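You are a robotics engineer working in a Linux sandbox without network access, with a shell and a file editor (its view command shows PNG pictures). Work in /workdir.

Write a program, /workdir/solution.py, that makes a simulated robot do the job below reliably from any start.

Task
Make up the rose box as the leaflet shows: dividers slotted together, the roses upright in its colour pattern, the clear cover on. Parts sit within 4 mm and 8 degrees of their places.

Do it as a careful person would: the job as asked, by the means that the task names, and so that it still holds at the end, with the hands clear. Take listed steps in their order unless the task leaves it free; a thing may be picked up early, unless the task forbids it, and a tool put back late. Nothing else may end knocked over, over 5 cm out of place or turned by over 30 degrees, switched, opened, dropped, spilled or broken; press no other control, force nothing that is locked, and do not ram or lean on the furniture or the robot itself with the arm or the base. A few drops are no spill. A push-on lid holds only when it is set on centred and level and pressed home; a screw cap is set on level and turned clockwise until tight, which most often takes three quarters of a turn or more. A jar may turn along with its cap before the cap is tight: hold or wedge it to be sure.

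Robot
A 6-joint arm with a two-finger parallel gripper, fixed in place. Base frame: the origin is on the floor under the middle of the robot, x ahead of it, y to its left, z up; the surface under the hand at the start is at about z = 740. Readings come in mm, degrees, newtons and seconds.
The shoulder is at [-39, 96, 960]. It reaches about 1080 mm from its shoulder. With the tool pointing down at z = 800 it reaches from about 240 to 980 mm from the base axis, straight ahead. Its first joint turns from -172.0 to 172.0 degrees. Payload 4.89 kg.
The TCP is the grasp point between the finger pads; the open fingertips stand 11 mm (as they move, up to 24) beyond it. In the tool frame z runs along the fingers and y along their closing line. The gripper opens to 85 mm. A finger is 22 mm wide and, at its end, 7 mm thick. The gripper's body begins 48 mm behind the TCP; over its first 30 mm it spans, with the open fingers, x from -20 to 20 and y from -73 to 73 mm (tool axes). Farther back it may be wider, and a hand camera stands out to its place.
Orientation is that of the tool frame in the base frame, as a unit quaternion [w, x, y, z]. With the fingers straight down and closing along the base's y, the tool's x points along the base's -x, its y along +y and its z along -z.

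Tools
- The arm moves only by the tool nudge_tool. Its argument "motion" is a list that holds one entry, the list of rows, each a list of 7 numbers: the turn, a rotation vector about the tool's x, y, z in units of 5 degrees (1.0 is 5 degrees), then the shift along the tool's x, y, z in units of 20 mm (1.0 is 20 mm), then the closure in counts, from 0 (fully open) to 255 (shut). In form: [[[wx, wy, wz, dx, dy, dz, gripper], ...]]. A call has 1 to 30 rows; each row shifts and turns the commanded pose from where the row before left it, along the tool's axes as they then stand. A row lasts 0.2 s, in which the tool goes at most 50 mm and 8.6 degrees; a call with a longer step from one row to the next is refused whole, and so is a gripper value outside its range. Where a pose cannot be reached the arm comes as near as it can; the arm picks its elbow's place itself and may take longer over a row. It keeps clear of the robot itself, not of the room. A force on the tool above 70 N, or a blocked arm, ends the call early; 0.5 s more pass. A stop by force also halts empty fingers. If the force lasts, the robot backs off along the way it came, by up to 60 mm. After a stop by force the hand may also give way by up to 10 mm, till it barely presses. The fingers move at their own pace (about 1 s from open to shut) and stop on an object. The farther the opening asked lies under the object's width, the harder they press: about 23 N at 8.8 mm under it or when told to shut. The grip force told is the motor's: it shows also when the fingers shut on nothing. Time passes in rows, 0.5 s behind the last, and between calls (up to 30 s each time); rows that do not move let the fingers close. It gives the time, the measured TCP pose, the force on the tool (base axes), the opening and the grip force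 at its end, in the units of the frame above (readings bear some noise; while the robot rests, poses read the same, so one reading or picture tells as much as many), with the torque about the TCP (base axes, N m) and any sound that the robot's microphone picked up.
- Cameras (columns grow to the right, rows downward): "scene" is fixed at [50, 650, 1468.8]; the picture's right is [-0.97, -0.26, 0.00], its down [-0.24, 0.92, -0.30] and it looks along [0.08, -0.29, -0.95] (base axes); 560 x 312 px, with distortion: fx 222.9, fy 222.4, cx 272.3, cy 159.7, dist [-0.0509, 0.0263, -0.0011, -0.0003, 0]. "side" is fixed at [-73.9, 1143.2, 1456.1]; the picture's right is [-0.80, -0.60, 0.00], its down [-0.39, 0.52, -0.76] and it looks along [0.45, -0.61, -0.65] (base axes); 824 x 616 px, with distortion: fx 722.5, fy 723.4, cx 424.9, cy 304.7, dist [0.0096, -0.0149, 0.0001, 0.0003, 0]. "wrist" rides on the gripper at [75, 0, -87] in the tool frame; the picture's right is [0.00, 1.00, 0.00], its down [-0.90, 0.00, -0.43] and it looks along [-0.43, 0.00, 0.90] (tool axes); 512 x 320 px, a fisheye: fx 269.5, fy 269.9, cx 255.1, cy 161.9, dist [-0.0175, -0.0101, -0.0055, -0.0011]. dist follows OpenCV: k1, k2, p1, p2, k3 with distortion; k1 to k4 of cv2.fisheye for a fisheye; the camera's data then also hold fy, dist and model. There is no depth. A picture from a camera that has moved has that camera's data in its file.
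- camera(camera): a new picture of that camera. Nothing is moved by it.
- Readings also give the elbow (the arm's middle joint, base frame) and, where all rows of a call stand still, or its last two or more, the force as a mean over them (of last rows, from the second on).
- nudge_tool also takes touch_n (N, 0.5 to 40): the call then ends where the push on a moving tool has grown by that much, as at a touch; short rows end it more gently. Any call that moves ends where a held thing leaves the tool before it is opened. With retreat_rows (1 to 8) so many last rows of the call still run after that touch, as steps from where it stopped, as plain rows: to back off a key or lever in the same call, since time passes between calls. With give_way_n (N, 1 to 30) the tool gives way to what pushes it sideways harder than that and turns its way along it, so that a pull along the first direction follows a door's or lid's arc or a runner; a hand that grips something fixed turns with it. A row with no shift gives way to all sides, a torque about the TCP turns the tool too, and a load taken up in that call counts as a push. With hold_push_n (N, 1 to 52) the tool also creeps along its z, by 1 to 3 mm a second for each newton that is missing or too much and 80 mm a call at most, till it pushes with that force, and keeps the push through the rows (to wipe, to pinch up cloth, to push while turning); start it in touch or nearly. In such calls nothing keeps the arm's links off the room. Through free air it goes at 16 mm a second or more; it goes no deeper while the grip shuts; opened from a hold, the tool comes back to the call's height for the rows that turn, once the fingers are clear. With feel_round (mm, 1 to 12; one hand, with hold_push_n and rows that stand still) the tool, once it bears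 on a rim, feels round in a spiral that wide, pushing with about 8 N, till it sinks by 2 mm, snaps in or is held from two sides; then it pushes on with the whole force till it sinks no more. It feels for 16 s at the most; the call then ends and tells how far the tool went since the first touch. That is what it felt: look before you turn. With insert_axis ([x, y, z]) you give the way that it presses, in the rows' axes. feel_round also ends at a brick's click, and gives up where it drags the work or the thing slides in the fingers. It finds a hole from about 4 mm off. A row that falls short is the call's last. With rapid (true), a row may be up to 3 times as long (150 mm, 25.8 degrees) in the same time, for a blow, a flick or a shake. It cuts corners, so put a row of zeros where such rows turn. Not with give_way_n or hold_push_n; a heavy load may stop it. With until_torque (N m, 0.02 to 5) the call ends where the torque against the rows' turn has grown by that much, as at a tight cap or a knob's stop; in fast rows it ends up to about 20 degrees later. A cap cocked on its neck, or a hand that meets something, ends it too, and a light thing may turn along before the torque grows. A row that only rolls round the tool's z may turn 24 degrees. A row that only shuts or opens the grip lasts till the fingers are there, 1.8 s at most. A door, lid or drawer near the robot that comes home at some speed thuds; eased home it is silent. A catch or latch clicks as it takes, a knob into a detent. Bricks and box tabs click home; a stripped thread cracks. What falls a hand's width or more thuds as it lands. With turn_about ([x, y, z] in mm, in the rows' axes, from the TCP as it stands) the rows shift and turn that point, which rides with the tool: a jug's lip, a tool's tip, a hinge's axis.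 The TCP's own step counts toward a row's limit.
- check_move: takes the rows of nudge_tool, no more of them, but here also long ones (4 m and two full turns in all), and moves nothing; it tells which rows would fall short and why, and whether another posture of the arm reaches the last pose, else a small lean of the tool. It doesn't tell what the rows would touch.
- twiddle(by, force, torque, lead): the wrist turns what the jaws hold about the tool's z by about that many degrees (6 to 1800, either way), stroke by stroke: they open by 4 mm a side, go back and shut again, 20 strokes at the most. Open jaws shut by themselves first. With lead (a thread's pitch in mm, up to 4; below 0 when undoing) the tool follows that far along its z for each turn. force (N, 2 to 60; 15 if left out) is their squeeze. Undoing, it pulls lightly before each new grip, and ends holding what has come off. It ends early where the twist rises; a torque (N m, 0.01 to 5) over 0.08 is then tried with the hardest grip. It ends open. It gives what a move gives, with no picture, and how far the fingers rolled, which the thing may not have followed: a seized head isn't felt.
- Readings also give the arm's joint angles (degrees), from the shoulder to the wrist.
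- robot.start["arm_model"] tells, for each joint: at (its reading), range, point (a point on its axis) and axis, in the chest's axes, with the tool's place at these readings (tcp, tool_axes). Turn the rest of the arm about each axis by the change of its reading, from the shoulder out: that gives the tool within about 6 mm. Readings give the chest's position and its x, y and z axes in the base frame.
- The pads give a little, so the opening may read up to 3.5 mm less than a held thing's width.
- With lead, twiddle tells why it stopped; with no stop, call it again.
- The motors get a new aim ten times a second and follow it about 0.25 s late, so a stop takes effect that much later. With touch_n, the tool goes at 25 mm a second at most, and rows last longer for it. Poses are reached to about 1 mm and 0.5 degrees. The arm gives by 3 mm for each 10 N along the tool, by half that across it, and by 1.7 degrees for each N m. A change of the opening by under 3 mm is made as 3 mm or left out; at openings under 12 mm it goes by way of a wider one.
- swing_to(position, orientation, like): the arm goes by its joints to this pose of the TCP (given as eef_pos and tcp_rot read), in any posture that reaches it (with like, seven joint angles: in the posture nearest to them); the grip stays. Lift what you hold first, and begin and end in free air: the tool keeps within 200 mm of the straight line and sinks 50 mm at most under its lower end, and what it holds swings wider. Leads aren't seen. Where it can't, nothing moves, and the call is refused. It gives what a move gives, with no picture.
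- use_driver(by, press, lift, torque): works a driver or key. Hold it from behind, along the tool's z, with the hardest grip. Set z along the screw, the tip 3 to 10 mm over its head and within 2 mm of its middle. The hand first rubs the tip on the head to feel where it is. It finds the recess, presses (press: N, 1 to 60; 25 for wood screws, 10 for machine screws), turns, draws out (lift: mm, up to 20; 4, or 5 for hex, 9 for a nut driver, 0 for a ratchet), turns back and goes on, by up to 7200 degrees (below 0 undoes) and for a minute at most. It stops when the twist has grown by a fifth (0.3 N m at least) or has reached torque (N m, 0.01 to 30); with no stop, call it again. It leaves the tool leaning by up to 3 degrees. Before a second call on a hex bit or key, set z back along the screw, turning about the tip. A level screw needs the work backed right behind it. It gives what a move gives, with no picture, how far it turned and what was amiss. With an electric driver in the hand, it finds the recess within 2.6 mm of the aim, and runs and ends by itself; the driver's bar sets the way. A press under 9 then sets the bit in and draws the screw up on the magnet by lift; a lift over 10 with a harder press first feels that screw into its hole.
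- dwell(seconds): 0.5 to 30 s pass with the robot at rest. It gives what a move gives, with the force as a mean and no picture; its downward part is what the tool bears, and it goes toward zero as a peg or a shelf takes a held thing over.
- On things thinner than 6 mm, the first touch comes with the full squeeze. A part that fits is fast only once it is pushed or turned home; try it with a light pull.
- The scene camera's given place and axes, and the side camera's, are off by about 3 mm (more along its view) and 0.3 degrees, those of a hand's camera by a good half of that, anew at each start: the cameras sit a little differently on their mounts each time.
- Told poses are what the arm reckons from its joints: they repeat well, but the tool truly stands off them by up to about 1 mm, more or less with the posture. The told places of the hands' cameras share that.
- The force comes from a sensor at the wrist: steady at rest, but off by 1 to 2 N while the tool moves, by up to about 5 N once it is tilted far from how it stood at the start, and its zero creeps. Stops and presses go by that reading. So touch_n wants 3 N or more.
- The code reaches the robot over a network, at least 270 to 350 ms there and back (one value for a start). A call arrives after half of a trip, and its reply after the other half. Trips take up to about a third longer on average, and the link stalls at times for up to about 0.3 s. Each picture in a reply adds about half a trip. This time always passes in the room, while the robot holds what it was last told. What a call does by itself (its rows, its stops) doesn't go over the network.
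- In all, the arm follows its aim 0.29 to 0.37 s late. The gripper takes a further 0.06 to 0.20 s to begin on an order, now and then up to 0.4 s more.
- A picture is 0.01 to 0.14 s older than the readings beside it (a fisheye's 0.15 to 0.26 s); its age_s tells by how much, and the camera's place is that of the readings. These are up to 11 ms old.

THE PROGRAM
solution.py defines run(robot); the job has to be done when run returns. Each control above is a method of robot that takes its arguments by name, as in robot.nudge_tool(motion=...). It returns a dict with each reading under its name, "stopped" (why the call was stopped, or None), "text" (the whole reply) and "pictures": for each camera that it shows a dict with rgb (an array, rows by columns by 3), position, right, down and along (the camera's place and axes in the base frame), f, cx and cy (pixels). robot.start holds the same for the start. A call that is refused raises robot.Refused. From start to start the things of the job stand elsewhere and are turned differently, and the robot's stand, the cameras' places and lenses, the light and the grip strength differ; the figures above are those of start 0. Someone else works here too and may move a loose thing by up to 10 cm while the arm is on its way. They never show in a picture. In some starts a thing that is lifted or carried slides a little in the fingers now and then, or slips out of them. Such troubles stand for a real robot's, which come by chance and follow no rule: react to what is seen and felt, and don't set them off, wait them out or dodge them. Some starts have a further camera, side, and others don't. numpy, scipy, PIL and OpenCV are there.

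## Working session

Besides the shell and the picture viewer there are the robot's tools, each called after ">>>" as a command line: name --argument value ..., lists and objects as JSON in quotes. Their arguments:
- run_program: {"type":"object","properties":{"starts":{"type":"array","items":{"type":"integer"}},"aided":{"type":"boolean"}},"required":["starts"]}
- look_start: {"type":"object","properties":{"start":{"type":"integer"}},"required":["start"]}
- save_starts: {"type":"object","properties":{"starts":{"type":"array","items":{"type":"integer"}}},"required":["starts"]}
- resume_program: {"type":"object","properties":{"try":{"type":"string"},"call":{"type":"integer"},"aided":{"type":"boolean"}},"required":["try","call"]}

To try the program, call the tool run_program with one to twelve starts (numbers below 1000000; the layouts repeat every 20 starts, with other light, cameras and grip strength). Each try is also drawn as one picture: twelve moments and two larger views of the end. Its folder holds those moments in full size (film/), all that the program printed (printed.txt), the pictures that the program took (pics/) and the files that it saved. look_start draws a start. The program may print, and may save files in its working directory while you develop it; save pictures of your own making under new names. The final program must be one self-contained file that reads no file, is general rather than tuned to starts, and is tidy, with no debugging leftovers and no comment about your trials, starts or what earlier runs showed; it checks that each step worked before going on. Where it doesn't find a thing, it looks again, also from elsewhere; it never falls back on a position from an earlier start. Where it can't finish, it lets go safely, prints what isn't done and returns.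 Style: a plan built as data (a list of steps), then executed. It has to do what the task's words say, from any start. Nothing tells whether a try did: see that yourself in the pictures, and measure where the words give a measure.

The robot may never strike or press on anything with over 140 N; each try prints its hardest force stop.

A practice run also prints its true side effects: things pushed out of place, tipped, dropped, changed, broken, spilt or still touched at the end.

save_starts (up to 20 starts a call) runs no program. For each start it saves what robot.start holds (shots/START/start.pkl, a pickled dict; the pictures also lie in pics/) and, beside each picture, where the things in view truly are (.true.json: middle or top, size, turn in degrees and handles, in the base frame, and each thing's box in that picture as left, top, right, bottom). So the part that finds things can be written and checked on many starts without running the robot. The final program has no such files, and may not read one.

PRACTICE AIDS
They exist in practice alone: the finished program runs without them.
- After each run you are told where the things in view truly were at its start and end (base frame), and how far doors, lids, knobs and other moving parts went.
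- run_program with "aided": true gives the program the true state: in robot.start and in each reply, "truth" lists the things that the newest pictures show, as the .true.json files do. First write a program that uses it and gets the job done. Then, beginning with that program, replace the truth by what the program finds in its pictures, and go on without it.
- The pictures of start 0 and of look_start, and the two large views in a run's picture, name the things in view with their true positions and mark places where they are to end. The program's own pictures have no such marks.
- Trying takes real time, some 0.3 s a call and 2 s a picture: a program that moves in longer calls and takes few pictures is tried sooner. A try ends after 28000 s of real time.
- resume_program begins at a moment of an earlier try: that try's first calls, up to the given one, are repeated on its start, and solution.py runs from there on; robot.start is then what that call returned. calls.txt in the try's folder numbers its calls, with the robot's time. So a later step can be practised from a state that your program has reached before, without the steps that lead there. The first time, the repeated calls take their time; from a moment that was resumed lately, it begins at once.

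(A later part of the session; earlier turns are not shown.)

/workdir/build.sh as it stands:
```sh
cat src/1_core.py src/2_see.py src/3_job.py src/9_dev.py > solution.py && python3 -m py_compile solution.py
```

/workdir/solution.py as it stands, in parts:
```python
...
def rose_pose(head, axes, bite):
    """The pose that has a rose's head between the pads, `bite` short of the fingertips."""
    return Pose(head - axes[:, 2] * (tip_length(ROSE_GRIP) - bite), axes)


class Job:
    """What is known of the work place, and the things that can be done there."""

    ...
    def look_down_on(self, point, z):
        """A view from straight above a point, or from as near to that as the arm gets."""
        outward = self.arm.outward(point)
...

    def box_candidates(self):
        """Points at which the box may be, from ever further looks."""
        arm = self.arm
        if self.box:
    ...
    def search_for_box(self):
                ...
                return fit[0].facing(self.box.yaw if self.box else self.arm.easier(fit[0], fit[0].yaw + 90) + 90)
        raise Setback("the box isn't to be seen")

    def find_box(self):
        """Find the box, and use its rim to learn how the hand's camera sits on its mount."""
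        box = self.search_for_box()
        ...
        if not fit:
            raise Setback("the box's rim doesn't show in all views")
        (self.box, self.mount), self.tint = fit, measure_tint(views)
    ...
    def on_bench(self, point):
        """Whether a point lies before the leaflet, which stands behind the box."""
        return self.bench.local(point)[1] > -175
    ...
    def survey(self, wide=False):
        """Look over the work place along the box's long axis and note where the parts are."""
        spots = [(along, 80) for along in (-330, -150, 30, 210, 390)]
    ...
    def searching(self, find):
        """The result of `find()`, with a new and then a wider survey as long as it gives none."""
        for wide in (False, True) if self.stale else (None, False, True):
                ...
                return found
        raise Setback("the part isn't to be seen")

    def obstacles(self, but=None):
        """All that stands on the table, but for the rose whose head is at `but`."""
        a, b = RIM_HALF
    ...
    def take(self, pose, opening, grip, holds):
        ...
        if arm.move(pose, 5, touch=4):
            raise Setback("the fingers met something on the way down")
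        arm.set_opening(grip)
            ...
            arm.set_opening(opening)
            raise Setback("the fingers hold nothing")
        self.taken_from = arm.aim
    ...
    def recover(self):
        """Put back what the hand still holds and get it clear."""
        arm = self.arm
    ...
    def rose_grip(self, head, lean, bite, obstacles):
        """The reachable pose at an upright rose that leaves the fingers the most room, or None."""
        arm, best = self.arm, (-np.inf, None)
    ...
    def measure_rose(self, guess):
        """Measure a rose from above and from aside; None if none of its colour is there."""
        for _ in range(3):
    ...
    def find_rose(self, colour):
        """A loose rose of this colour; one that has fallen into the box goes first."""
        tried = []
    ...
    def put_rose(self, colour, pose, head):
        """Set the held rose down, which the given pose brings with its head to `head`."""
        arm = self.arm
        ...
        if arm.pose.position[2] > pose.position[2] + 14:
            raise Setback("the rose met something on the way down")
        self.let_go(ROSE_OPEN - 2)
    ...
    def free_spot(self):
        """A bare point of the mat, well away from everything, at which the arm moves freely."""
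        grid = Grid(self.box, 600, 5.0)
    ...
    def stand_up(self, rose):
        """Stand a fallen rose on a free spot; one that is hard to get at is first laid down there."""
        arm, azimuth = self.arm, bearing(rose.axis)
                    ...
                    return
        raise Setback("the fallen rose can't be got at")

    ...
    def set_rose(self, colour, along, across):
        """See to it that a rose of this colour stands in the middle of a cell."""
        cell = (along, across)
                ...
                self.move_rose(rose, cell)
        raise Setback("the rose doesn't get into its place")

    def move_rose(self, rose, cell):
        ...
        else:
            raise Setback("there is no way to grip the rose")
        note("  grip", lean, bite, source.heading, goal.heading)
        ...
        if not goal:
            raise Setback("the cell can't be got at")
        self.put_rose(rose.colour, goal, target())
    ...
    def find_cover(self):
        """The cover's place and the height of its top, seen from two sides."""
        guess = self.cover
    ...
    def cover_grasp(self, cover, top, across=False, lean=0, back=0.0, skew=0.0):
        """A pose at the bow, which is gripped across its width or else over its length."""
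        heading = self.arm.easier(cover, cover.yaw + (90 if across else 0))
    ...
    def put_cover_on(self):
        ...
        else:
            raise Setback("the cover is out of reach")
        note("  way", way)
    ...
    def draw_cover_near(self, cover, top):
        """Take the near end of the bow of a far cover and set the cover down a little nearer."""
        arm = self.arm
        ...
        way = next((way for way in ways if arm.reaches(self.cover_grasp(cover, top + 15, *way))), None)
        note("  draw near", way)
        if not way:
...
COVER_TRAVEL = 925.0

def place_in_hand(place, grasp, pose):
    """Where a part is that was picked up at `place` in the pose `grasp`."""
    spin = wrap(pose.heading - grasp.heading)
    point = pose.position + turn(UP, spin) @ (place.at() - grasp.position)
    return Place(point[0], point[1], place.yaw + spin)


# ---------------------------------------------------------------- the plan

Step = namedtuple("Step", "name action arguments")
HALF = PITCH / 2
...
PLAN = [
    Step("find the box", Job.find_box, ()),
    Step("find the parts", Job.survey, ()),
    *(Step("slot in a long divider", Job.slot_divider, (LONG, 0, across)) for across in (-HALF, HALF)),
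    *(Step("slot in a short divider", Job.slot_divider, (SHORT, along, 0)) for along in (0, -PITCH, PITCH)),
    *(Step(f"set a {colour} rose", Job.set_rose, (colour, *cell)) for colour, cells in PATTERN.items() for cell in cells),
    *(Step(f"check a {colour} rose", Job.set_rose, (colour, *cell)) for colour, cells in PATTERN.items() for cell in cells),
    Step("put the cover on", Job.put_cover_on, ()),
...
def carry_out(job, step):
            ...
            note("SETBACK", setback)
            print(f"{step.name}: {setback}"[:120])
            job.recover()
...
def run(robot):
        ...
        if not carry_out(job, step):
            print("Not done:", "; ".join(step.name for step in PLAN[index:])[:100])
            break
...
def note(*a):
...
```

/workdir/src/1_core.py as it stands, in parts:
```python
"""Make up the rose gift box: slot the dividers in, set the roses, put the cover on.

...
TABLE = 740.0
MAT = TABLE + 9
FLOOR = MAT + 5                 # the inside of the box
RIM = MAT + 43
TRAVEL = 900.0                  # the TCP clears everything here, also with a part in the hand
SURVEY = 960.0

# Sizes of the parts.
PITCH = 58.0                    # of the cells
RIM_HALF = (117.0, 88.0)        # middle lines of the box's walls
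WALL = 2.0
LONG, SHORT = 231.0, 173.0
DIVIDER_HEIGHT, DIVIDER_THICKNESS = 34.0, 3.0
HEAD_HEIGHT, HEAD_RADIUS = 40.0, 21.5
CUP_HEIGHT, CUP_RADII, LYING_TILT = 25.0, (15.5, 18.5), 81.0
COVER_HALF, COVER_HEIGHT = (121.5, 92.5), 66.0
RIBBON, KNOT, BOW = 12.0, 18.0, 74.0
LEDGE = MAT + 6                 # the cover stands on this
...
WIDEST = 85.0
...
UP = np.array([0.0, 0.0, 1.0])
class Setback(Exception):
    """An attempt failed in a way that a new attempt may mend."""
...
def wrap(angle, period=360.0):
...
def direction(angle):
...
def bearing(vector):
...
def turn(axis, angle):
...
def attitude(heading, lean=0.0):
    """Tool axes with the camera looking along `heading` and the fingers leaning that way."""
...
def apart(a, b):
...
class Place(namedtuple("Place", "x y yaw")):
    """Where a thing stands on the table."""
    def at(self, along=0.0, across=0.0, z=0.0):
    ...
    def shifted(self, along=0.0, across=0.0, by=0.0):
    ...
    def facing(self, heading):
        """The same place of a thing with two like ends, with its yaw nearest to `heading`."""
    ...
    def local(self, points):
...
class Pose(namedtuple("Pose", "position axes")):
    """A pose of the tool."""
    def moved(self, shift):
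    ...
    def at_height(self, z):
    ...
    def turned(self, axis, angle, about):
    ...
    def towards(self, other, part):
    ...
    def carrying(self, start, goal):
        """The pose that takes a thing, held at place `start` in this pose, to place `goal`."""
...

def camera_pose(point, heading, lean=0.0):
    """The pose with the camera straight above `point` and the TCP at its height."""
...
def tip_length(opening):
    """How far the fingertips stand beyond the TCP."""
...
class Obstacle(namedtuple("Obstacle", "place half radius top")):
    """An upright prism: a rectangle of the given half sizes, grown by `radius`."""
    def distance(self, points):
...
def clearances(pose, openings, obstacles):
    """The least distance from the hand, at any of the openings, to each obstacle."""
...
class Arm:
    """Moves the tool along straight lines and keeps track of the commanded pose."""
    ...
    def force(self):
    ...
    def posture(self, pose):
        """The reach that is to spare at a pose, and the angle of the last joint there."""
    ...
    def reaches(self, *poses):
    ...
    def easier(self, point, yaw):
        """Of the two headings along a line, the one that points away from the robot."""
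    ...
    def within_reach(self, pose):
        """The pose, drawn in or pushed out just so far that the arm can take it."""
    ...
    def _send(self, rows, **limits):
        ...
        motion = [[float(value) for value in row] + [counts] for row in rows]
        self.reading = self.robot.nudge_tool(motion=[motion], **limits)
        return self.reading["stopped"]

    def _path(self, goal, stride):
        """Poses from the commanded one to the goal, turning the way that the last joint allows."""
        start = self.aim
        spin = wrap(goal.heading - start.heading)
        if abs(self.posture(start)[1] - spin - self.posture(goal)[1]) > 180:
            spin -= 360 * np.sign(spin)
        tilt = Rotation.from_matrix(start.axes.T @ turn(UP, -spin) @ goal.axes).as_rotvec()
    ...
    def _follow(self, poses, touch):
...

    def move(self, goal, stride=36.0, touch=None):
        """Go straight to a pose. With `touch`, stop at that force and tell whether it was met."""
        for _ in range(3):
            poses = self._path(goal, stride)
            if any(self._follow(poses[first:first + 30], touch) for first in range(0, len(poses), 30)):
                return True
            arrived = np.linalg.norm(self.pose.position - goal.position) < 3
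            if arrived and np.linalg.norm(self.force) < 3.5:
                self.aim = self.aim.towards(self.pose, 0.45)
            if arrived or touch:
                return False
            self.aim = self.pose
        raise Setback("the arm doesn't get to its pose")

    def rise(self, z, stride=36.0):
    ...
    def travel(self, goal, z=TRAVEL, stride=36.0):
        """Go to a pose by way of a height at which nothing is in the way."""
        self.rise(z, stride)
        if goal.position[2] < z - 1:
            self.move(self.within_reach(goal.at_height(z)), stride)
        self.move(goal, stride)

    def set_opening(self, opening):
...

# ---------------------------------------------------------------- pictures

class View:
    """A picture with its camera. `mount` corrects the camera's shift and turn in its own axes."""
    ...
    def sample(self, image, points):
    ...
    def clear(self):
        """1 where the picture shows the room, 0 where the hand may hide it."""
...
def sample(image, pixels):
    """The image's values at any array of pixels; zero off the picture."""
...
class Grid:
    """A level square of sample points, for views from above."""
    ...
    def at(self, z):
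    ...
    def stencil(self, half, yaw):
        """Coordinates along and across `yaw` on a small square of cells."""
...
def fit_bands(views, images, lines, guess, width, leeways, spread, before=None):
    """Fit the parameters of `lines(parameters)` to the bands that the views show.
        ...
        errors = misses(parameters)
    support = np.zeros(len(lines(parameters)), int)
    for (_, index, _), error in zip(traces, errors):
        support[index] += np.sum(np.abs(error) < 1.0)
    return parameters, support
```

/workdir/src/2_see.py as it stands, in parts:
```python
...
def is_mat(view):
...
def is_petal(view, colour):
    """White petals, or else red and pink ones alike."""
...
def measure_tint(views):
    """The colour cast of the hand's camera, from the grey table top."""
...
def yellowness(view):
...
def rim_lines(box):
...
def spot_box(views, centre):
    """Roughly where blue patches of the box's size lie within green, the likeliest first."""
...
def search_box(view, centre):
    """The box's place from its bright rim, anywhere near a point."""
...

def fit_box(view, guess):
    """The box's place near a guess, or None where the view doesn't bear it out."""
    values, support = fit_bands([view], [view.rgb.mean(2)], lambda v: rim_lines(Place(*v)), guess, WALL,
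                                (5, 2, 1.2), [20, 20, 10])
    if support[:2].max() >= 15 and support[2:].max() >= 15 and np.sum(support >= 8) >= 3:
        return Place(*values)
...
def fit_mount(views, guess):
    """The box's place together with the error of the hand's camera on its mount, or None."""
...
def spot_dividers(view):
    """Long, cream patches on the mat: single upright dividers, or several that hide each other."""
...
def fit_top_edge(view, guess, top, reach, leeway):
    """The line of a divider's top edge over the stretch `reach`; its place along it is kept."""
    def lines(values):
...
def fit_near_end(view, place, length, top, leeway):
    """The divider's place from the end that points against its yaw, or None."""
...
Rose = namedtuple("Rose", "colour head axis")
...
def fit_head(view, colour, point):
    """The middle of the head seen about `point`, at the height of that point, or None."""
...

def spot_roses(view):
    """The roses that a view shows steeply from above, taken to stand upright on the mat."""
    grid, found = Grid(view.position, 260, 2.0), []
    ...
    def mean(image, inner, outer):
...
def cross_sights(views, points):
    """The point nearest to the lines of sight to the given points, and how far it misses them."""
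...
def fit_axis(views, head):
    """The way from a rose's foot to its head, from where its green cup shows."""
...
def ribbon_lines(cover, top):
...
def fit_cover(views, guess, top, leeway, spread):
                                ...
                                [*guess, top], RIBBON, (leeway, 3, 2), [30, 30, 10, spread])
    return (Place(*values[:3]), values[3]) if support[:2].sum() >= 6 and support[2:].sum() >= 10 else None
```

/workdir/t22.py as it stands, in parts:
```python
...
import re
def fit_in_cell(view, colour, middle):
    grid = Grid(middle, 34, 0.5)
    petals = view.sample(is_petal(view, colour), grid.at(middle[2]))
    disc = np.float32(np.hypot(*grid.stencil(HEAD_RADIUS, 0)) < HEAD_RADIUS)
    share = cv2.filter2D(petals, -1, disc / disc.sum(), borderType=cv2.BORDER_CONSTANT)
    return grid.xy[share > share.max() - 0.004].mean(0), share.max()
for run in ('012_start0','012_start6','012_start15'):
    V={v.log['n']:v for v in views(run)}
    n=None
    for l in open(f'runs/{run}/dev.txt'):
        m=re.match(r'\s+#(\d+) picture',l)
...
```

```bash
cd /workdir && cp -r src src_v12 && python3 - <<'EOF'
import re
def sub(path, old, new, count=1):
    s=open(path).read()
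    assert s.count(old)>=1, old
    open(path,'w').write(s.replace(old,new,count))
c='src/1_core.py'
sub(c,'''DIVIDER_HEIGHT, DIVIDER_THICKNESS = 34.0, 3.0
''','''DIVIDER_HEIGHT, DIVIDER_THICKNESS = 34.0, 3.0
SLOT_DEPTH = {LONG: 28.0, SHORT: 17.0}      # of the guides in the box, and of the notches
''')
sub(c,'''        self.reading = self.robot.nudge_tool(motion=[motion], **limits)
        return self.reading["stopped"]

    def _path(self, goal, stride):
        """Poses from the commanded one to the goal, turning the way that the last joint allows."""
        start = self.aim
''','''        try:
            self.reading = self.robot.nudge_tool(motion=[motion], **limits)
        except self.robot.Refused as refusal:
            raise Setback(str(refusal)) from refusal
        return self.reading["stopped"]

    def _path(self, start, goal, stride):
        """Poses on the straight way to the goal, turning the way that the last joint allows."""
''')
sub(c,'''    def move(self, goal, stride=36.0, touch=None):
        """Go straight to a pose. With `touch`, stop at that force and tell whether it was met."""
        for _ in range(3):
            poses = self._path(goal, stride)
            if any(self._follow(poses[first:first + 30], touch) for first in range(0, len(poses), 30)):
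                return True
            arrived = np.linalg.norm(self.pose.position - goal.position) < 3
            if arrived and np.linalg.norm(self.force) < 3.5:
                self.aim = self.aim.towards(self.pose, 0.45)
            if arrived or touch:
                return False
            self.aim = self.pose
        raise Setback("the arm doesn't get to its pose")
''','''    def move(self, goal, stride=36.0, touch=None, via=()):
        """Go to a pose in straight lines. With `touch`, stop at that force and tell whether it was met."""
        for corners in (via, ()):
            poses = []
            for start, end in zip([self.aim, *corners], [*corners, goal]):
                poses += poses[-1:] + self._path(start, end, stride)
            if any(self._follow(poses[first:first + 30], touch) for first in range(0, len(poses), 30)):
                return True
            miss = np.linalg.norm(self.pose.position - goal.position)
            if miss < 3 and np.linalg.norm(self.force) < 3.5:
                self.aim = self.aim.towards(self.pose, 0.45)
            if miss < 3 or touch:
                return False
            self.aim = self.pose
            if miss > 30:
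                break
        raise Setback("the arm doesn't get to its pose")
''')
sub(c,'''        self.rise(z, stride)
        if goal.position[2] < z - 1:
            self.move(self.within_reach(goal.at_height(z)), stride)
        self.move(goal, stride)
''','''        self.move(goal, stride, via=[self.within_reach(pose.at_height(z))
                                     for pose in (self.aim, goal) if pose.position[2] < z - 1])
''')
sub(c,'''    support = np.zeros(len(lines(parameters)), int)
    for (_, index, _), error in zip(traces, errors):
        support[index] += np.sum(np.abs(error) < 1.0)
''','''    support = np.zeros(len(lines(parameters)), int)
    for (_, index, _), error in zip(traces, errors):
        support[index] += np.sum(np.abs(error) < max(1.0, width / 5))
''')
sub(c,'''def camera_pose(point''','''def place_in_hand(place, grasp, pose):
    """Where a part is that was picked up at `place` in the pose `grasp`."""
    spin = wrap(pose.heading - grasp.heading)
    point = pose.position + turn(UP, spin) @ (place.at() - grasp.position)
    return Place(point[0], point[1], place.yaw + spin)


def camera_pose(point''')
sub(c,'''SURVEY = 960.0
''','''COVER_TRAVEL = 925.0            # the held cover clears the roses
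SURVEY = 960.0
''')
s='src/2_see.py'
sub(s,'''def fit_box(view, guess):
    """The box's place near a guess, or None where the view doesn't bear it out."""''','''def fit_box(view, guess, walls=3):
    """The box's place near a guess, or None where the view doesn't show so many walls there."""''')
sub(s,"if support[:2].max() >= 15 and support[2:].max() >= 15 and np.sum(support >= 8) >= 3:","if min(support[:2].max(), support[2:].max()) >= 4 * walls and np.sum(support >= 8) >= walls:")
sub(s,'''def spot_roses(view):''','''def fit_in_cell(view, colour, middle):
    """The middle of the head of the rose that stands in the cell about `middle`, or None."""
    grid = Grid(middle, 34, 0.5)
    petals = view.sample(is_petal(view, colour), grid.at(middle[2] + 3))
    disc = np.float32(np.hypot(*grid.stencil(HEAD_RADIUS, 0)) < HEAD_RADIUS)
    share = cv2.filter2D(petals, -1, disc / disc.sum(), borderType=cv2.BORDER_CONSTANT)
    return np.array([*grid.xy[share > share.max() - 0.004].mean(0), middle[2]]) if share.max() > 0.94 else None


def spot_roses(view):''')
sub(s,"support[2:].sum() >= 10 else None","support[2:].sum() >= 6 else None")
EOF
cat > src/3_job.py <<'EOF'


# ---------------------------------------------------------------- the job

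DIVIDER_BITE, DIVIDER_LEAD = 15.0, 80.0     # the grip's depth, and its distance from the near end
ROSE_OPEN, ROSE_GRIP = 52.0, 32.0           # paper roses bear only a light squeeze
ROSE_OPENINGS = (41.0, ROSE_OPEN)
NUDGES = (0, 0.9, -0.9, 1.8, -1.8, 0.4, -0.4, 2.7, -2.7)    # sideways tries at a slot

Held = namedtuple("Held", "origin opening check")


def rose_obstacle(head):
    return Obstacle(Place(*head[:2], 0), (0, 0), HEAD_RADIUS + 1, head[2] + 17)


def level_obstacle(z):
    return Obstacle(Place(0, 0, 0), (1e4, 1e4), 0, z)


def rose_pose(head, axes, bite):
    """The pose that has a rose's head between the pads, `bite` short of the fingertips."""
    return Pose(head - axes[:, 2] * (tip_length(ROSE_GRIP) - bite), axes)


def divider_pose(place, length, top, lean=0.0):
    """The pose that has an upright divider between the pads."""
    axes = attitude(place.yaw, lean)
    tip = place.at(DIVIDER_LEAD - length / 2, 0, top - DIVIDER_BITE)
    return Pose(tip - axes[:, 2] * tip_length(DIVIDER_THICKNESS), axes)


class Job:
    """What is known of the work place, and the things that can be done there."""

    def __init__(self, robot):
        self.robot, self.arm = robot, Arm(robot)
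        self.mount, self.tint = np.zeros(6), 1.0
        self.bench = self.box = self.cover = None
        self.views, self.dividers, self.roses, self.stale = [], [], [], True
        self.filled = set()             # the cells that have their rose
        self.held = None                # the part in the hand
        self.rack_grasp = None          # the pose in which the latest divider was picked up

    # ---- looking

    def look(self):
        picture = self.robot.camera(camera="wrist")["pictures"]["wrist"]
        return View(picture, self.mount, self.arm.pose, self.arm.width, self.tint)

    def look_from(self, pose, z=TRAVEL):
        if not self.held:
            self.arm.opening = WIDEST
        self.arm.travel(self.arm.within_reach(pose), z)
        return self.look()

    def look_down_on(self, point, z):
        """A view from straight above a point, or from as near to that as the arm gets."""
        outward = self.arm.outward(point)
        poses = [camera_pose(np.array([*point[:2], z]), outward + by) for by in (0, 60, 100, 140)]
        return self.look_from(next(filter(self.arm.reaches, poses), poses[-1]), z)

    def box_candidates(self):
        """Points at which the box may be, from ever further looks."""
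        arm = self.arm
        if self.box:
            yield self.box.at()[:2]
        else:
            yield from spot_box([View(picture) for picture in self.robot.start["pictures"].values()], arm.base)[:3]
        ahead = arm.outward(arm.pose.position)
        for by in (0, 50, -50, 100, -100):
            heading = np.clip(ahead + by, -130, 130)
            view = self.look_from(Pose(arm.base * [1, 1, 0] + 380 * direction(heading) + (SURVEY + 50) * UP,
                                       attitude(heading, 20)), SURVEY)
            scene = View(self.robot.camera(camera="scene")["pictures"]["scene"])
            yield from spot_box([view, scene], arm.base)[:2]

    def search_for_box(self):
        for point in self.box_candidates():
            pose = camera_pose(np.array([*point, SURVEY]), self.arm.outward(point))
            view = self.look_from(pose.moved(-110 * direction(pose.heading)), SURVEY)
            fit = fit_mount([view], search_box(view, point))
            if fit:
                return fit[0].facing(self.box.yaw if self.box else self.arm.easier(fit[0], fit[0].yaw + 90) + 90)
        raise Setback("the box isn't to be seen")

    def find_box(self):
        """Find the box, and use its rim to learn how the hand's camera sits on its mount."""
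        box = self.search_for_box()
        views = [self.look_from(Pose(box.at(z=z), attitude(box.yaw - 90 + by)), z)
                 for by, z in ((-90, 900), (0, 900), (90, 900), (0, 850))]
        fit = fit_mount(views, box)
        if not fit:
            raise Setback("the box's rim doesn't show in all views")
        (self.box, self.mount), self.tint = fit, measure_tint(views)
        self.bench = self.box
        note("box", self.box, "mount", self.mount)

    def measure_box(self, viewpoint, z):
        """Measure the box anew from the pose `viewpoint()`, and give that view."""
        for _ in range(4):
            view = self.look_from(viewpoint(), z)
            box = fit_box(view, self.box)
            note("  box", box)
            if box:
                self.box, shift = box, apart(box, self.box)
                if shift < 3:
                    return view
            elif self.held:
                break
            else:
                self.box = self.search_for_box()
        raise Setback("the box isn't where it was")

    def look_into_box(self, along=0.0, across=50.0):
        return self.measure_box(lambda: camera_pose(self.box.at(0.7 * along, across + 30, TRAVEL), self.box.yaw - 90),
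                                TRAVEL - 20)

    def in_box(self, point, margin=0.0):
        return bool(np.all(np.abs(self.box.local(point)) < np.add(RIM_HALF, margin)))

    def on_bench(self, point):
        """Whether a point lies before the leaflet, which stands behind the box."""
        return self.bench.local(point)[1] > -175

    def loose_dividers(self, view):
        return [blob for blob in spot_dividers(view) if self.on_bench(blob.place) and not self.in_box(blob.place, 20)
                and not (self.cover and apart(blob.place, self.cover) < 130)]

    def survey(self, wide=False):
        """Look over the work place along the box's long axis and note where the parts are."""
        if self.views:
            self.look_into_box()
        spots = [(along, 80) for along in (-330, -150, 30, 210, 390)]
        if wide:
            spots += [(570, 80), *((along, -50) for along in (540, 380, 220, 60, -100, -260, -420)), (-510, 80),
                      *((along, 190) for along in (-330, -150, 30, 210, 390))]
        self.views, self.dividers, self.roses, self.stale = [], [], [], False
        for spot in spots:
            point = self.bench.at(*spot, SURVEY)
            heading = self.arm.easier(point, self.bench.yaw)
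            self.views.append(self.look_from(Pose(point + 15 * direction(heading), attitude(heading)), SURVEY))
        seen = [(apart(rose.head, view.position), rose) for view in self.views for rose in spot_roses(view)
                if self.on_bench(rose.head)]
        for _, rose in sorted(seen, key=lambda entry: entry[0]):
            if all(apart(rose.head, other.head) > 32 for other in self.roses):
                self.roses.append(rose)
        self.cover = search_cover(self.views, self.box, 650)
        blobs = [blob for view in self.views for blob in self.loose_dividers(view)]
        for blob in sorted(blobs, key=lambda blob: 2 * blob.width - blob.length):
            if all(apart(blob.place, other) > 70 for other in self.dividers):
                self.dividers.append(blob.place)
        note("survey", self.dividers, self.cover, len(self.roses), [(r.colour[0], r.head[:2].round()) for r in self.roses])

    def searching(self, find):
        """The result of `find()`, with a new and then a wider survey as long as it gives none."""
        for wide in (False, True) if self.stale else (None, False, True):
            if wide is not None:
                self.survey(wide)
            found = find()
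            if found:
                return found
        raise Setback("the part isn't to be seen")

    def obstacles(self, but=None):
        """All that stands on the table, but for the rose whose head is at `but`."""
        a, b = RIM_HALF
        things = [Obstacle(self.box, RIM_HALF, 0, FLOOR + DIVIDER_HEIGHT)]
        things += [Obstacle(self.box.shifted(side * a, 0), (0, b), WALL + 2.5, RIM) for side in (-1, 1)]
        things += [Obstacle(self.box.shifted(0, side * b), (a, 0), WALL + 2.5, RIM) for side in (-1, 1)]
        heads = [rose.head for rose in self.roses] + [self.box.at(*cell, FLOOR + HEAD_HEIGHT) for cell in self.filled]
        things += [rose_obstacle(head) for head in heads if but is None or apart(head, but) > 28]
        if self.cover:
            things += [Obstacle(self.cover, COVER_HALF, 2, MAT + COVER_HEIGHT)]
        return things

    # ---- handling

    def take(self, pose, opening, grip, check):
        """Go down to a pose from just above it, shut to `grip` and see with `check()` that the part is held."""
        arm = self.arm
        if arm.move(pose, 5, touch=4):
            raise Setback("the fingers met something on the way down")
        for width in (grip, grip - 3):
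            arm.set_opening(width)
            if check():
                self.held = Held(arm.aim, opening, check)
                return
        arm.set_opening(opening)
        raise Setback("the fingers hold nothing")

    def check_hold(self):
        if not self.held.check():
            raise Setback("the part has slipped out of the fingers")

    def let_go(self):
        self.arm.set_opening(self.held.opening)
        self.held = None
        self.arm.move(self.arm.within_reach(self.arm.aim.moved(40 * UP)), 14)

    def recover(self):
        """Put back what the hand still holds and get it clear."""
        arm, self.stale = self.arm, True
        for _ in range(3):
            try:
                if self.held and self.held.check():
                    arm.rise(arm.aim.position[2] + 40, 10)
                    arm.travel(arm.within_reach(self.held.origin.moved(65 * UP)), COVER_TRAVEL, 25)
                    arm.move(self.held.origin, 4, touch=5)
                if self.held:
                    self.let_go()
                return arm.rise(TRAVEL)
            except Setback:
                continue

    # ---- the dividers

    def measure_divider(self, near, length):
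        """The place of an upright divider of this length about `near`, seen along its plane, or None."""
        top = MAT + DIVIDER_HEIGHT
        for aside in (0, 40, -80, 0, 0):
            near = near.facing(self.arm.outward(near))
            view = self.look_from(camera_pose(near.at(-100, 0, TRAVEL + 10), near.yaw))
            blobs = self.loose_dividers(view)
            note("  blobs", blobs)
            if not blobs:
                return None
            fitting = [blob.place for blob in blobs if abs(blob.length - length) < 14 and blob.width < 22]
            if not fitting:
                near = max(blobs, key=lambda blob: blob.length).place.shifted(0, aside)
                continue
            near = min(fitting, key=lambda place: apart(place, near)).facing(view.pose.heading)
            if abs(near.local(view.position)[1]) < 30 and abs(wrap(near.yaw - view.pose.heading)) < 4:
                line = fit_top_edge(view, near, top, (8 - length / 2, length / 2 - 30), 5)
                place = line and fit_near_end(view, line, length, top, 8)
                if place and abs(place.local(view.position)[1]) < 8:
                    self.dividers = [place] + [other for other in self.dividers if apart(other, place) > 30]
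                    return place
                near = place or near
        return None

    def find_divider(self, length):
        return next(filter(None, (self.measure_divider(near, length) for near in self.dividers)), None)

    def slot_divider(self, length, along, across):
        """See to it that a divider stands in its slot, down on the floor of the box."""
        def slot():
            place = self.box.shifted(along, across, 0 if length == LONG else 90)
            return place.facing(self.arm.outward(place))

        top = FLOOR + DIVIDER_HEIGHT
        if not (self.stale and fit_top_edge(self.look_into_box(along, across), slot(), top, (-60, 60), 4)):
            self.move_divider(self.searching(lambda: self.find_divider(length)), length, slot)
        proud = self.press_home(slot(), top)
        if proud > 2.5:
            self.take_divider(divider_pose(slot(), length, top + proud))
            self.held = self.held._replace(origin=self.rack_grasp)
        if abs(proud) > 2.5:
            raise Setback("the divider isn't down in its slot")

    def take_divider(self, grasp):
        arm = self.arm
        arm.opening = 16
        arm.travel(grasp.moved(30 * UP), TRAVEL - 20)
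        self.take(grasp, 16, 0, lambda: 1.2 < arm.width < 5)

    def move_divider(self, place, length, slot):
        """Take the divider at `place`, measure it in the hand and slot it in at `slot()`."""
        arm, top = self.arm, MAT + DIVIDER_HEIGHT
        note("divider", place)
        lean = next((lean for lean in (0, 8, 16)
                     if arm.reaches(*(divider_pose(where, length, top + 60, lean) for where in (place, slot())))), 24)
        self.take_divider(divider_pose(place, length, top, lean))
        grasp = self.rack_grasp = arm.pose
        arm.move(arm.aim.moved(35 * UP), 10)
        view = self.measure_box(lambda: grasp.carrying(place, slot().shifted(-12)).moved(70 * UP), TRAVEL - 20)
        self.check_hold()
        top += view.pose.position[2] - grasp.position[2]
        held = place_in_hand(place, grasp, view.pose)
        line = fit_top_edge(view, held, top, (4 - length / 2, DIVIDER_LEAD - 22 - length / 2), 3)
        measured = line and fit_near_end(view, line, length, top, 7)
        note("  held", held, measured)
        if not measured:
            raise Setback("the divider has shifted in the hand")
        measured = measured.shifted(-length / 2, 0, (held.yaw - measured.yaw) / 2).shifted(length / 2)
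        self.insert(view.pose.carrying(measured, slot()).moved((FLOOR + DIVIDER_HEIGHT - top) * UP), slot(), length)
        box = fit_box(self.look(), self.box, walls=2)
        note("  seated in", box)
        if not box:
            raise Setback("the box isn't where it was")
        self.let_go()

    def insert(self, seat, slot, length):
        """Dip the near end into the box and slide it up to its wall, then feel each end into its slot."""
        arm, corner, side = self.arm, slot.at(-length / 2, 0, FLOOR), direction(slot.yaw + 90)
        mouth = FLOOR + SLOT_DEPTH[length]

        def pose(z, rise=0.0, near=0.0, far=0.0, gap=0.0):
            """The near end's foot at height `z`, the far end `rise` higher, each so far to the side."""
            tilted = seat.turned(-side, np.degrees(rise / length), corner)
            swung = tilted.turned(UP, np.degrees((far - near) / length), corner)
            return swung.moved(gap * direction(slot.yaw) + near * side + (z - FLOOR) * UP)

        arm.move(pose(RIM + 6, 12, gap=1.5), 20)
        if arm.move(pose(RIM - 6, 12, gap=1.5), 3, touch=4):
            raise Setback("the divider met the rim")
        arm.move(pose(RIM - 6, 12, gap=-0.8), 1.2, touch=6)
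        for near in NUDGES:
            arm.move(pose(RIM - 6, 0, near, near, -0.4), 3, touch=5)
            if not arm.move(pose(mouth - 7, 10, near, near, 0.2), 3, touch=3.5) and abs(arm.force[2]) < 4:
                break
        else:
            raise Setback("the divider's near end doesn't find its slot")
        for far in np.add(near, NUDGES):
            if far != near:
                arm.move(pose(mouth - 7, 12, near, far, 0.2), 4)
            arm.move(pose(FLOOR - 2, 0, near, far), 3, touch=5)
            note("  insert", near, far, arm.pose.position - seat.position, arm.force)
            if arm.pose.position[2] < seat.position[2] + 5:
                return
        raise Setback("the divider's far end doesn't find its slot")

    def press_home(self, place, top):
        """Press with the shut fingertips, and give how far above `top` they meet the part."""
        arm, axes = self.arm, attitude(place.yaw)
        pose = arm.within_reach(Pose(place.at(z=top + tip_length(0)), axes))
        arm.opening = 0
        arm.travel(pose.moved(32 * UP), arm.aim.position[2])
        arm.move(pose.moved(-5 * UP), 5, touch=6)
        proud = arm.pose.position[2] - pose.position[2]
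        note("  pressed", proud)
        arm.move(arm.aim.moved(30 * UP), 15)
        return proud

    # ---- the roses

    def rose_grip(self, head, lean, bite, obstacles):
        """The reachable pose at an upright rose that leaves the fingers the most room, or None."""
        arm, best = self.arm, (-np.inf, None)
        for by in range(0, 360, 15):
            pose = rose_pose(head, attitude(self.box.yaw + by, lean), bite)
            if arm.reaches(pose, pose.moved(45 * UP)):
                room = clearances(pose, ROSE_OPENINGS, obstacles)
                merit = np.minimum(room, 9).sum() - abs(wrap(pose.heading - arm.outward(head))) / 150
                if room.min() > 1.5 and merit > best[0]:
                    best = merit, pose
        return best[1]

    def measure_rose(self, guess):
        """Measure a rose from above and from aside; None if none of its colour is there."""
        for _ in range(3):
            above = self.look_down_on(guess.head, TRAVEL - 25)
            seen = spot_roses(above)
            self.roses = [rose for rose in self.roses if apart(rose.head, guess.head) > 30
                          and all(apart(rose.head, other.head) > 30 for other in seen)]
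            self.roses += [rose for rose in seen if self.on_bench(rose.head) and not self.in_filled_cell(rose.head)]
            like = [rose for rose in self.roses if rose.colour == guess.colour
                    and any(rose is other for other in seen) and apart(rose.head, guess.head) < 120]
            if not like:
                return None
            rose = min(like, key=lambda rose: apart(rose.head, guess.head))
            if apart(rose.head, guess.head) < 20:
                aside = self.look_from(above.pose.moved(-60 * direction(above.pose.heading)), TRAVEL - 25)
                second = fit_head(aside, rose.colour, rose.head)
                if second is not None:
                    head, miss = cross_sights([above, aside], [rose.head, second])
                    note("  rose", rose.colour, rose.head, head, miss)
                    if miss < 2 and TABLE + 12 < head[2] < RIM + 50:
                        return Rose(rose.colour, head, fit_axis([above, aside], head))
            guess = rose
        return None

    def in_filled_cell(self, point):
        return any(apart(point, self.box.at(*cell)) < 20 for cell in self.filled)

    def find_rose(self, colour):
        """A loose rose of this colour; one that has fallen into the box goes first."""
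        tried = []
        while True:
            guesses = [rose for rose in self.roses if rose.colour == colour and not self.in_filled_cell(rose.head)
                       and all(apart(rose.head, point) > 20 for point in tried)]
            if not guesses:
                return None
            guess = min(guesses, key=lambda rose: apart(rose.head, self.box))
            tried.append(guess.head)
            rose = self.measure_rose(guess)
            if rose:
                return rose

    def take_rose(self, rose, pose):
        arm = self.arm
        arm.opening = ROSE_OPEN
        arm.travel(pose.moved(38 * UP), TRAVEL - 25)
        self.take(pose, ROSE_OPEN - 2, ROSE_GRIP, lambda: arm.grip > 0.7)
        self.roses = [other for other in self.roses if apart(other.head, rose.head) > 28]
        arm.move(arm.within_reach(arm.aim.moved(45 * UP)), 15)
        self.check_hold()

    def put_rose(self, colour, pose, head):
        """Set the held rose down, which the given pose brings with its head to `head`."""
        arm = self.arm
        arm.travel(pose.moved(62 * UP), TRAVEL - 20)
        self.check_hold()
        arm.move(pose.moved(12 * UP), 5, touch=3.5) or arm.move(pose.moved(-0.5 * UP), 3, touch=3.5)
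        note("  put", arm.pose.position - pose.position, arm.width, arm.grip)
        if arm.pose.position[2] > pose.position[2] + 14:
            raise Setback("the rose met something on the way down")
        self.let_go()
        self.roses.append(Rose(colour, head, UP))

    def free_spot(self):
        """A bare point of the mat, well away from everything, at which the arm moves freely."""
        grid = Grid(self.box, 600, 5.0)
        points = grid.at(MAT)
        bare = np.max([view.sample(is_mat(view) * view.clear, points) for view in self.views], 0) > 0.5
        room = cv2.distanceTransform(cv2.morphologyEx(np.uint8(bare), cv2.MORPH_CLOSE, np.ones((3, 3))), cv2.DIST_L2, 3) * grid.cell
        apart_from = np.min([obstacle.distance(points) for obstacle in self.obstacles()], 0)
        radius = np.linalg.norm(grid.xy - self.arm.base[:2], axis=-1)
        merit = np.minimum(np.minimum(room * 2, apart_from), 90) - 0.3 * np.maximum(np.abs(radius - 620) - 100, 0)
        spot = points.reshape(-1, 3)[np.where(room > 30, merit, -1e3).argmax()]
        note("  spot", spot, merit.max())
        return spot

    def stand_up(self, rose):
        """Stand a fallen rose on a free spot; one that is hard to get at is first laid down there."""
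        arm, azimuth = self.arm, bearing(rose.axis)
        spot, tilt = self.free_spot(), np.degrees(np.arccos(rose.axis[2]))
        others = self.obstacles(rose.head)
        ground = [level_obstacle(max(rose.head[2] - HEAD_HEIGHT, TABLE if rose.head[2] < MAT + 17 else MAT))]

        def usable(pose, obstacles):
            return (arm.reaches(pose, pose.moved(45 * UP)) and pose.axes[2, 2] < -0.6
                    and clearances(pose, ROSE_OPENINGS, obstacles).min() > 2)

        grasps = [rose_pose(rose.head, attitude(azimuth + by + flip, lean), 8)
                  for by in (0, 15, -15, 30, -30, 50, -50) for flip in (180, 0) for lean in range(-45, 46, 5)]
        grasps = [pose for pose in grasps if usable(pose, others + ground)]
        note("  stand up", azimuth, tilt, len(grasps))
        for end_tilt, height in ((0, HEAD_HEIGHT), (LYING_TILT, HEAD_RADIUS + 0.5)):
            head = spot + height * UP
            spins = range(0, 360, 20) if end_tilt == 0 else [arm.outward(spot) + 180 + by - azimuth for by in (0, 30, -30)]
            ways = [(grasp, grasp.turned(direction(azimuth - 90), tilt - end_tilt, rose.head)
                     .turned(UP, spin, rose.head).moved(head - rose.head)) for grasp in grasps for spin in spins]
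            ways.sort(key=lambda way: max(way[0].axes[2, 2], way[1].axes[2, 2]) + abs(way[1].axes[2, 1])
                      + abs(arm.posture(way[1])[1]) / 2000)
            for grasp, goal in ways:
                if usable(goal, others + [level_obstacle(MAT)]):
                    self.take_rose(rose, grasp)
                    arm.rise(TRAVEL)
                    self.put_rose(rose.colour, goal, head)
                    return
        raise Setback("the fallen rose can't be got at")

    def rose_in_cell(self, colour, cell):
        """Look into a cell, note whether its rose stands in the middle, and give the rose, if any."""
        view = self.look_into_box(*cell)
        middle = self.box.at(*cell, FLOOR + HEAD_HEIGHT)
        head = fit_in_cell(view, colour, middle)
        note("  in cell", cell, None if head is None else self.box.local(head) - cell)
        self.filled.discard(cell)
        if head is None:
            return None
        self.roses = [rose for rose in self.roses if apart(rose.head, head) > 28]
        if apart(head, middle) < 2.6:
            self.filled.add(cell)
        return Rose(colour, head, UP)

    def set_rose(self, colour, along, across):
        """See to it that a rose of this colour stands in the middle of a cell."""
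        cell = (along, across)
        for attempt in range(8):
            rose = (attempt or self.stale or cell in self.filled) and self.rose_in_cell(colour, cell)
            if cell in self.filled:
                return
            rose = rose or self.searching(lambda: self.find_rose(colour))
            if rose.axis[2] < 0.97:
                self.stand_up(rose)
            else:
                self.move_rose(rose, cell)
        raise Setback("the rose doesn't get into its place")

    def move_rose(self, rose, cell):
        def target():
            return self.box.at(*cell, FLOOR + HEAD_HEIGHT)

        rest = min((TABLE, FLOOR if self.in_box(rose.head) else MAT), key=lambda z: abs(z + HEAD_HEIGHT - rose.head[2]))
        head = np.array([*rose.head[:2], np.clip(rest + HEAD_HEIGHT, rose.head[2] - 3, rose.head[2] + 3)])
        for lean, bite in [(lean, bite) for lean in (0, 8, 16, 24, 32) for bite in (5, 1, -1.5)]:
            source, goal = (self.rose_grip(point, lean, bite, self.obstacles(head)) for point in (head, target()))
            if source and goal:
                break
        else:
            raise Setback("there is no way to grip the rose")
        note("  grip", lean, bite, source.heading, goal.heading)
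        self.take_rose(rose, source)
        self.look_into_box(cell[0])
        goal = self.rose_grip(target(), lean, bite, self.obstacles())
        if not goal:
            raise Setback("the cell can't be got at")
        self.put_rose(rose.colour, goal, target())

    # ---- the cover

    def find_cover(self):
        """The cover's place and the height of its top, seen from two sides."""
        guess = self.cover
        if not guess:
            return None
        outward = self.arm.outward(guess)
        views = [self.look_from(camera_pose(guess.at(z=SURVEY - 20) - 70 * direction(outward + by), outward + by), SURVEY - 20)
                 for by in (90, -90)]
        self.cover = search_cover(views, guess, 270)
        fit = self.cover and fit_cover(views, self.cover, MAT + COVER_HEIGHT, 8, 6)
        note("cover", self.cover, fit)
        return fit if fit and apart(fit[0], guess) < 40 else None

    def cover_grasp(self, cover, top, across=False, lean=0, back=0.0, skew=0.0):
        """A pose at the bow, which is gripped across its width or else over its length."""
        heading = self.arm.easier(cover, cover.yaw + (90 if across else 0))
        point = cover.at() - back * direction(heading)
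        axes = attitude(heading - skew * np.sign(wrap(heading - self.arm.outward(cover))), lean)
        tip = tip_length(BOW if across else KNOT)
        position = point - axes[:, 2] * (tip - 8)
        position[2] = top + 3.5 + tip * np.cos(np.radians(lean)) + 11 * np.sin(np.radians(lean))
        return Pose(position, axes)

    def take_cover(self, pose, across):
        arm, width = self.arm, BOW if across else KNOT
        arm.opening = opening = min(width + 30, WIDEST)
        arm.travel(pose.moved(30 * UP), TRAVEL)
        self.take(pose, opening, 0, lambda: abs(arm.width - width) < 8)

    def put_cover_on(self):
        """See to it that the cover sits down on the box."""
        for _ in range(6):
            cover, top = self.searching(self.find_cover)
            if apart(cover, self.box) < 6 and abs(top - LEDGE - COVER_HEIGHT) < 3.5:
                return
            ways = sorted(((across, lean) for lean in range(0, 46, 5) for across in (False, True)),
                          key=lambda way: way[1] + 25 * way[0])
            way = next((way for way in ways if self.arm.reaches(self.cover_grasp(cover, top + 30, *way),
                                                                self.cover_grasp(self.box, top + 60, *way))), None)
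            note("  way", way)
            if way:
                self.move_cover(cover, top, way)
            else:
                self.draw_cover_near(cover, top)
        raise Setback("the cover doesn't get onto the box")

    def move_cover(self, cover, top, way):
        """Take the cover by its bow, measure it in the hand and feel it down over the box."""
        arm = self.arm
        self.take_cover(self.cover_grasp(cover, top, *way), way[0])
        grasp = arm.pose
        lift = COVER_TRAVEL - 27 - top
        arm.move(arm.within_reach(arm.aim.moved(25 * UP)), 8)

        def above_box():
            pose = self.cover_grasp(self.box, top + lift, *way)
            return pose.moved(-(60 - way[1] * 3) * direction(pose.heading))

        view = self.measure_box(above_box, grasp.position[2] + lift)
        self.check_hold()
        held = place_in_hand(cover, grasp, view.pose)
        top += view.pose.position[2] - grasp.position[2]
        fit = fit_cover([view], held, top, 6, 0.5)
        note("  held", held, top, fit)
        if not fit:
            raise Setback("the cover has shifted in the hand")
        seat = view.pose.carrying(fit[0], self.box.facing(fit[0].yaw)).moved((LEDGE + COVER_HEIGHT - top) * UP)
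        arm.move(seat.at_height(view.pose.position[2]), 15)
        for radius, angle in [(0, 0)] + [(radius, angle) for radius in (2, 4) for angle in (0, 180, 90, 270, 45, 225, 135, 315)]:
            aside = seat.moved(radius * direction(self.box.yaw + angle))
            arm.move(aside.moved((RIM - LEDGE + 6) * UP), 5, touch=6)
            arm.move(aside.moved(-4 * UP), 3, touch=7)
            note("  lowered", radius, angle, arm.pose.position - seat.position, arm.force)
            if arm.pose.position[2] < seat.position[2] + 8:
                self.let_go()
                self.cover = self.box
                return
        raise Setback("the cover doesn't go down over the box")

    def draw_cover_near(self, cover, top):
        """Take the near end of the bow of a far cover and set the cover down a little nearer."""
        arm = self.arm
        ways = [(across, lean, 0 if across else 24, skew)
                for skew in (0, 8, 16, 24) for lean in (35, 45) for across in (False, True)]
        way = next((way for way in ways if arm.reaches(self.cover_grasp(cover, top + 15, *way))), None)
        note("  draw near", way)
        if not way:
            raise Setback("the cover is out of reach")
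        self.take_cover(self.cover_grasp(cover, top, *way), way[0])
        outward = arm.outward(cover)
        spin = np.clip(wrap(outward - arm.aim.heading), -25, 25)
        rim = np.array([point for line in rim_lines(self.box) for point in np.linspace(*line, 12)]) * [1, 1, 0]
        goals = [Place(*(cover.at() - 70 * direction(outward + by))[:2], cover.yaw + part * spin)
                 for by in (0, 20, -20, 40, -40) for part in (1, 0)]
        goal = max(goals, key=lambda place: min(Obstacle(place, COVER_HALF, 0, 0).distance(rim).min(), 30))
        arm.move(arm.aim.carrying(cover, goal).moved(2 * UP), 6, touch=20)
        self.let_go()
        self.cover = goal

    def withdraw(self):
        self.recover()
        self.arm.rise(SURVEY)


# ---------------------------------------------------------------- the plan

Step = namedtuple("Step", "name action arguments")
HALF = PITCH / 2
PATTERN = {
    "white": [(-HALF, 0), (HALF, 0)],
    "pink": [(-HALF, -PITCH), (HALF, -PITCH), (-3 * HALF, 0), (3 * HALF, 0), (-HALF, PITCH), (HALF, PITCH)],
    "red": [(along, across) for across in (-PITCH, PITCH) for along in (-3 * HALF, 3 * HALF)],
}
PLAN = [
    Step("find the box", Job.find_box, ()),
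    Step("find the parts", Job.survey, ()),
    *(Step("slot in a long divider", Job.slot_divider, (LONG, 0, across)) for across in (-HALF, HALF)),
    *(Step("slot in a short divider", Job.slot_divider, (SHORT, along, 0)) for along in (0, -PITCH, PITCH)),
    *(Step(f"set a {colour} rose", Job.set_rose, (colour, *cell)) for colour, cells in PATTERN.items() for cell in cells),
    *(Step(f"check a {colour} rose", Job.set_rose, (colour, *cell)) for colour, cells in PATTERN.items() for cell in cells),
    Step("put the cover on", Job.put_cover_on, ()),
]
ATTEMPTS = 4


def carry_out(job, step):
    for _ in range(ATTEMPTS):
        try:
            note("STEP", step.name, step.arguments)
            step.action(job, *step.arguments)
            return True
        except Setback as setback:
            note("SETBACK", setback)
            print(f"{step.name}: {setback}"[:120])
            job.recover()
    return False


def run(robot):
    job = Job(robot)
    for index, step in enumerate(PLAN):
        if not carry_out(job, step):
            print("Not done:", "; ".join(step.name for step in PLAN[index:])[:100])
            break
    job.withdraw()
EOF
sh build.sh; python3 -m pyflakes solution.py 2>&1 | head; cat > t23.py <<'EOF'
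from lab import *
import re
V={v.log['n']:v for v in views('012_start15')}
L=open('runs/012_start15/dev.txt').read().split('\n')
n=None
for l in L:
    m=re.match(r'\s+#(\d+) picture',l)
    if m: n=int(m.group(1))
    m=re.match(r'\s+held P\((.*?)\) ([\d.]+) ',l)
    if m:
        held=Place(*map(float,m.group(1).split(','))); top=float(m.group(2)); v=V[n]
        for sp in (0.5,3):
            print(held,top,fit_bands([v], [yellowness(v)], lambda v: ribbon_lines(Place(*v[:3]), v[3]), [*held, top], RIBBON, (6, 3, 2), [30, 30, 10, sp]))
        print(fit_bands([v], [v.rgb.mean(2)], lambda v: rim_lines(Place(*v)), Place(524.9,673.7,179.9), WALL,(5, 2, 1.2), [20, 20, 10]))
EOF
python3 t23.py
```

```text
python3.13: No module named pyflakes
Place(x=524.1, y=733.0, yaw=180.24) 897.42 (array([522.42, 731.69, 181.08, 897.42]), array([16, 17,  1, 16]))
Place(x=524.1, y=733.0, yaw=180.24) 897.42 (array([522.46, 731.78, 181.07, 897.39]), array([16, 17,  1, 15]))
(array([524.53, 674.02, 179.85]), array([42,  0, 18, 18]))
Place(x=524.9, y=733.4, yaw=180.17) 898.83 (array([524.47, 732.02, 179.55, 898.83]), array([17, 17,  0, 16]))
Place(x=524.9, y=733.4, yaw=180.17) 898.83 (array([524.46, 732.12, 179.55, 898.79]), array([17, 17,  0, 16]))
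(array([524.87, 673.67, 179.9 ]), array([42,  0, 18, 18]))
```

```bash
cd /workdir && python3 - <<'EOF'
def sub(path, old, new, count=1):
    s=open(path).read()
    assert s.count(old)>=1, old
    open(path,'w').write(s.replace(old,new,count))
sub('src/3_job.py','''        arm, axes = self.arm, attitude(place.yaw)
        pose = arm.within_reach(Pose(place.at(z=top + tip_length(0)), axes))
        arm.opening = 0
''','''        arm = self.arm
        for lean in (0, 8, 16, 24):
            axes = attitude(place.yaw, lean)
            pose = Pose(place.at(z=top + 11 * np.sin(np.radians(lean))) - tip_length(0) * axes[:, 2], axes)
            if arm.reaches(pose):
                break
        arm.opening = 0
''')
sub('src/3_job.py','''        arm.travel(pose.moved(32 * UP), arm.aim.position[2])''','''        arm.travel(arm.within_reach(pose.moved(32 * UP)), arm.aim.position[2])''')
EOF
sh build.sh
```

```text
(no output)
```

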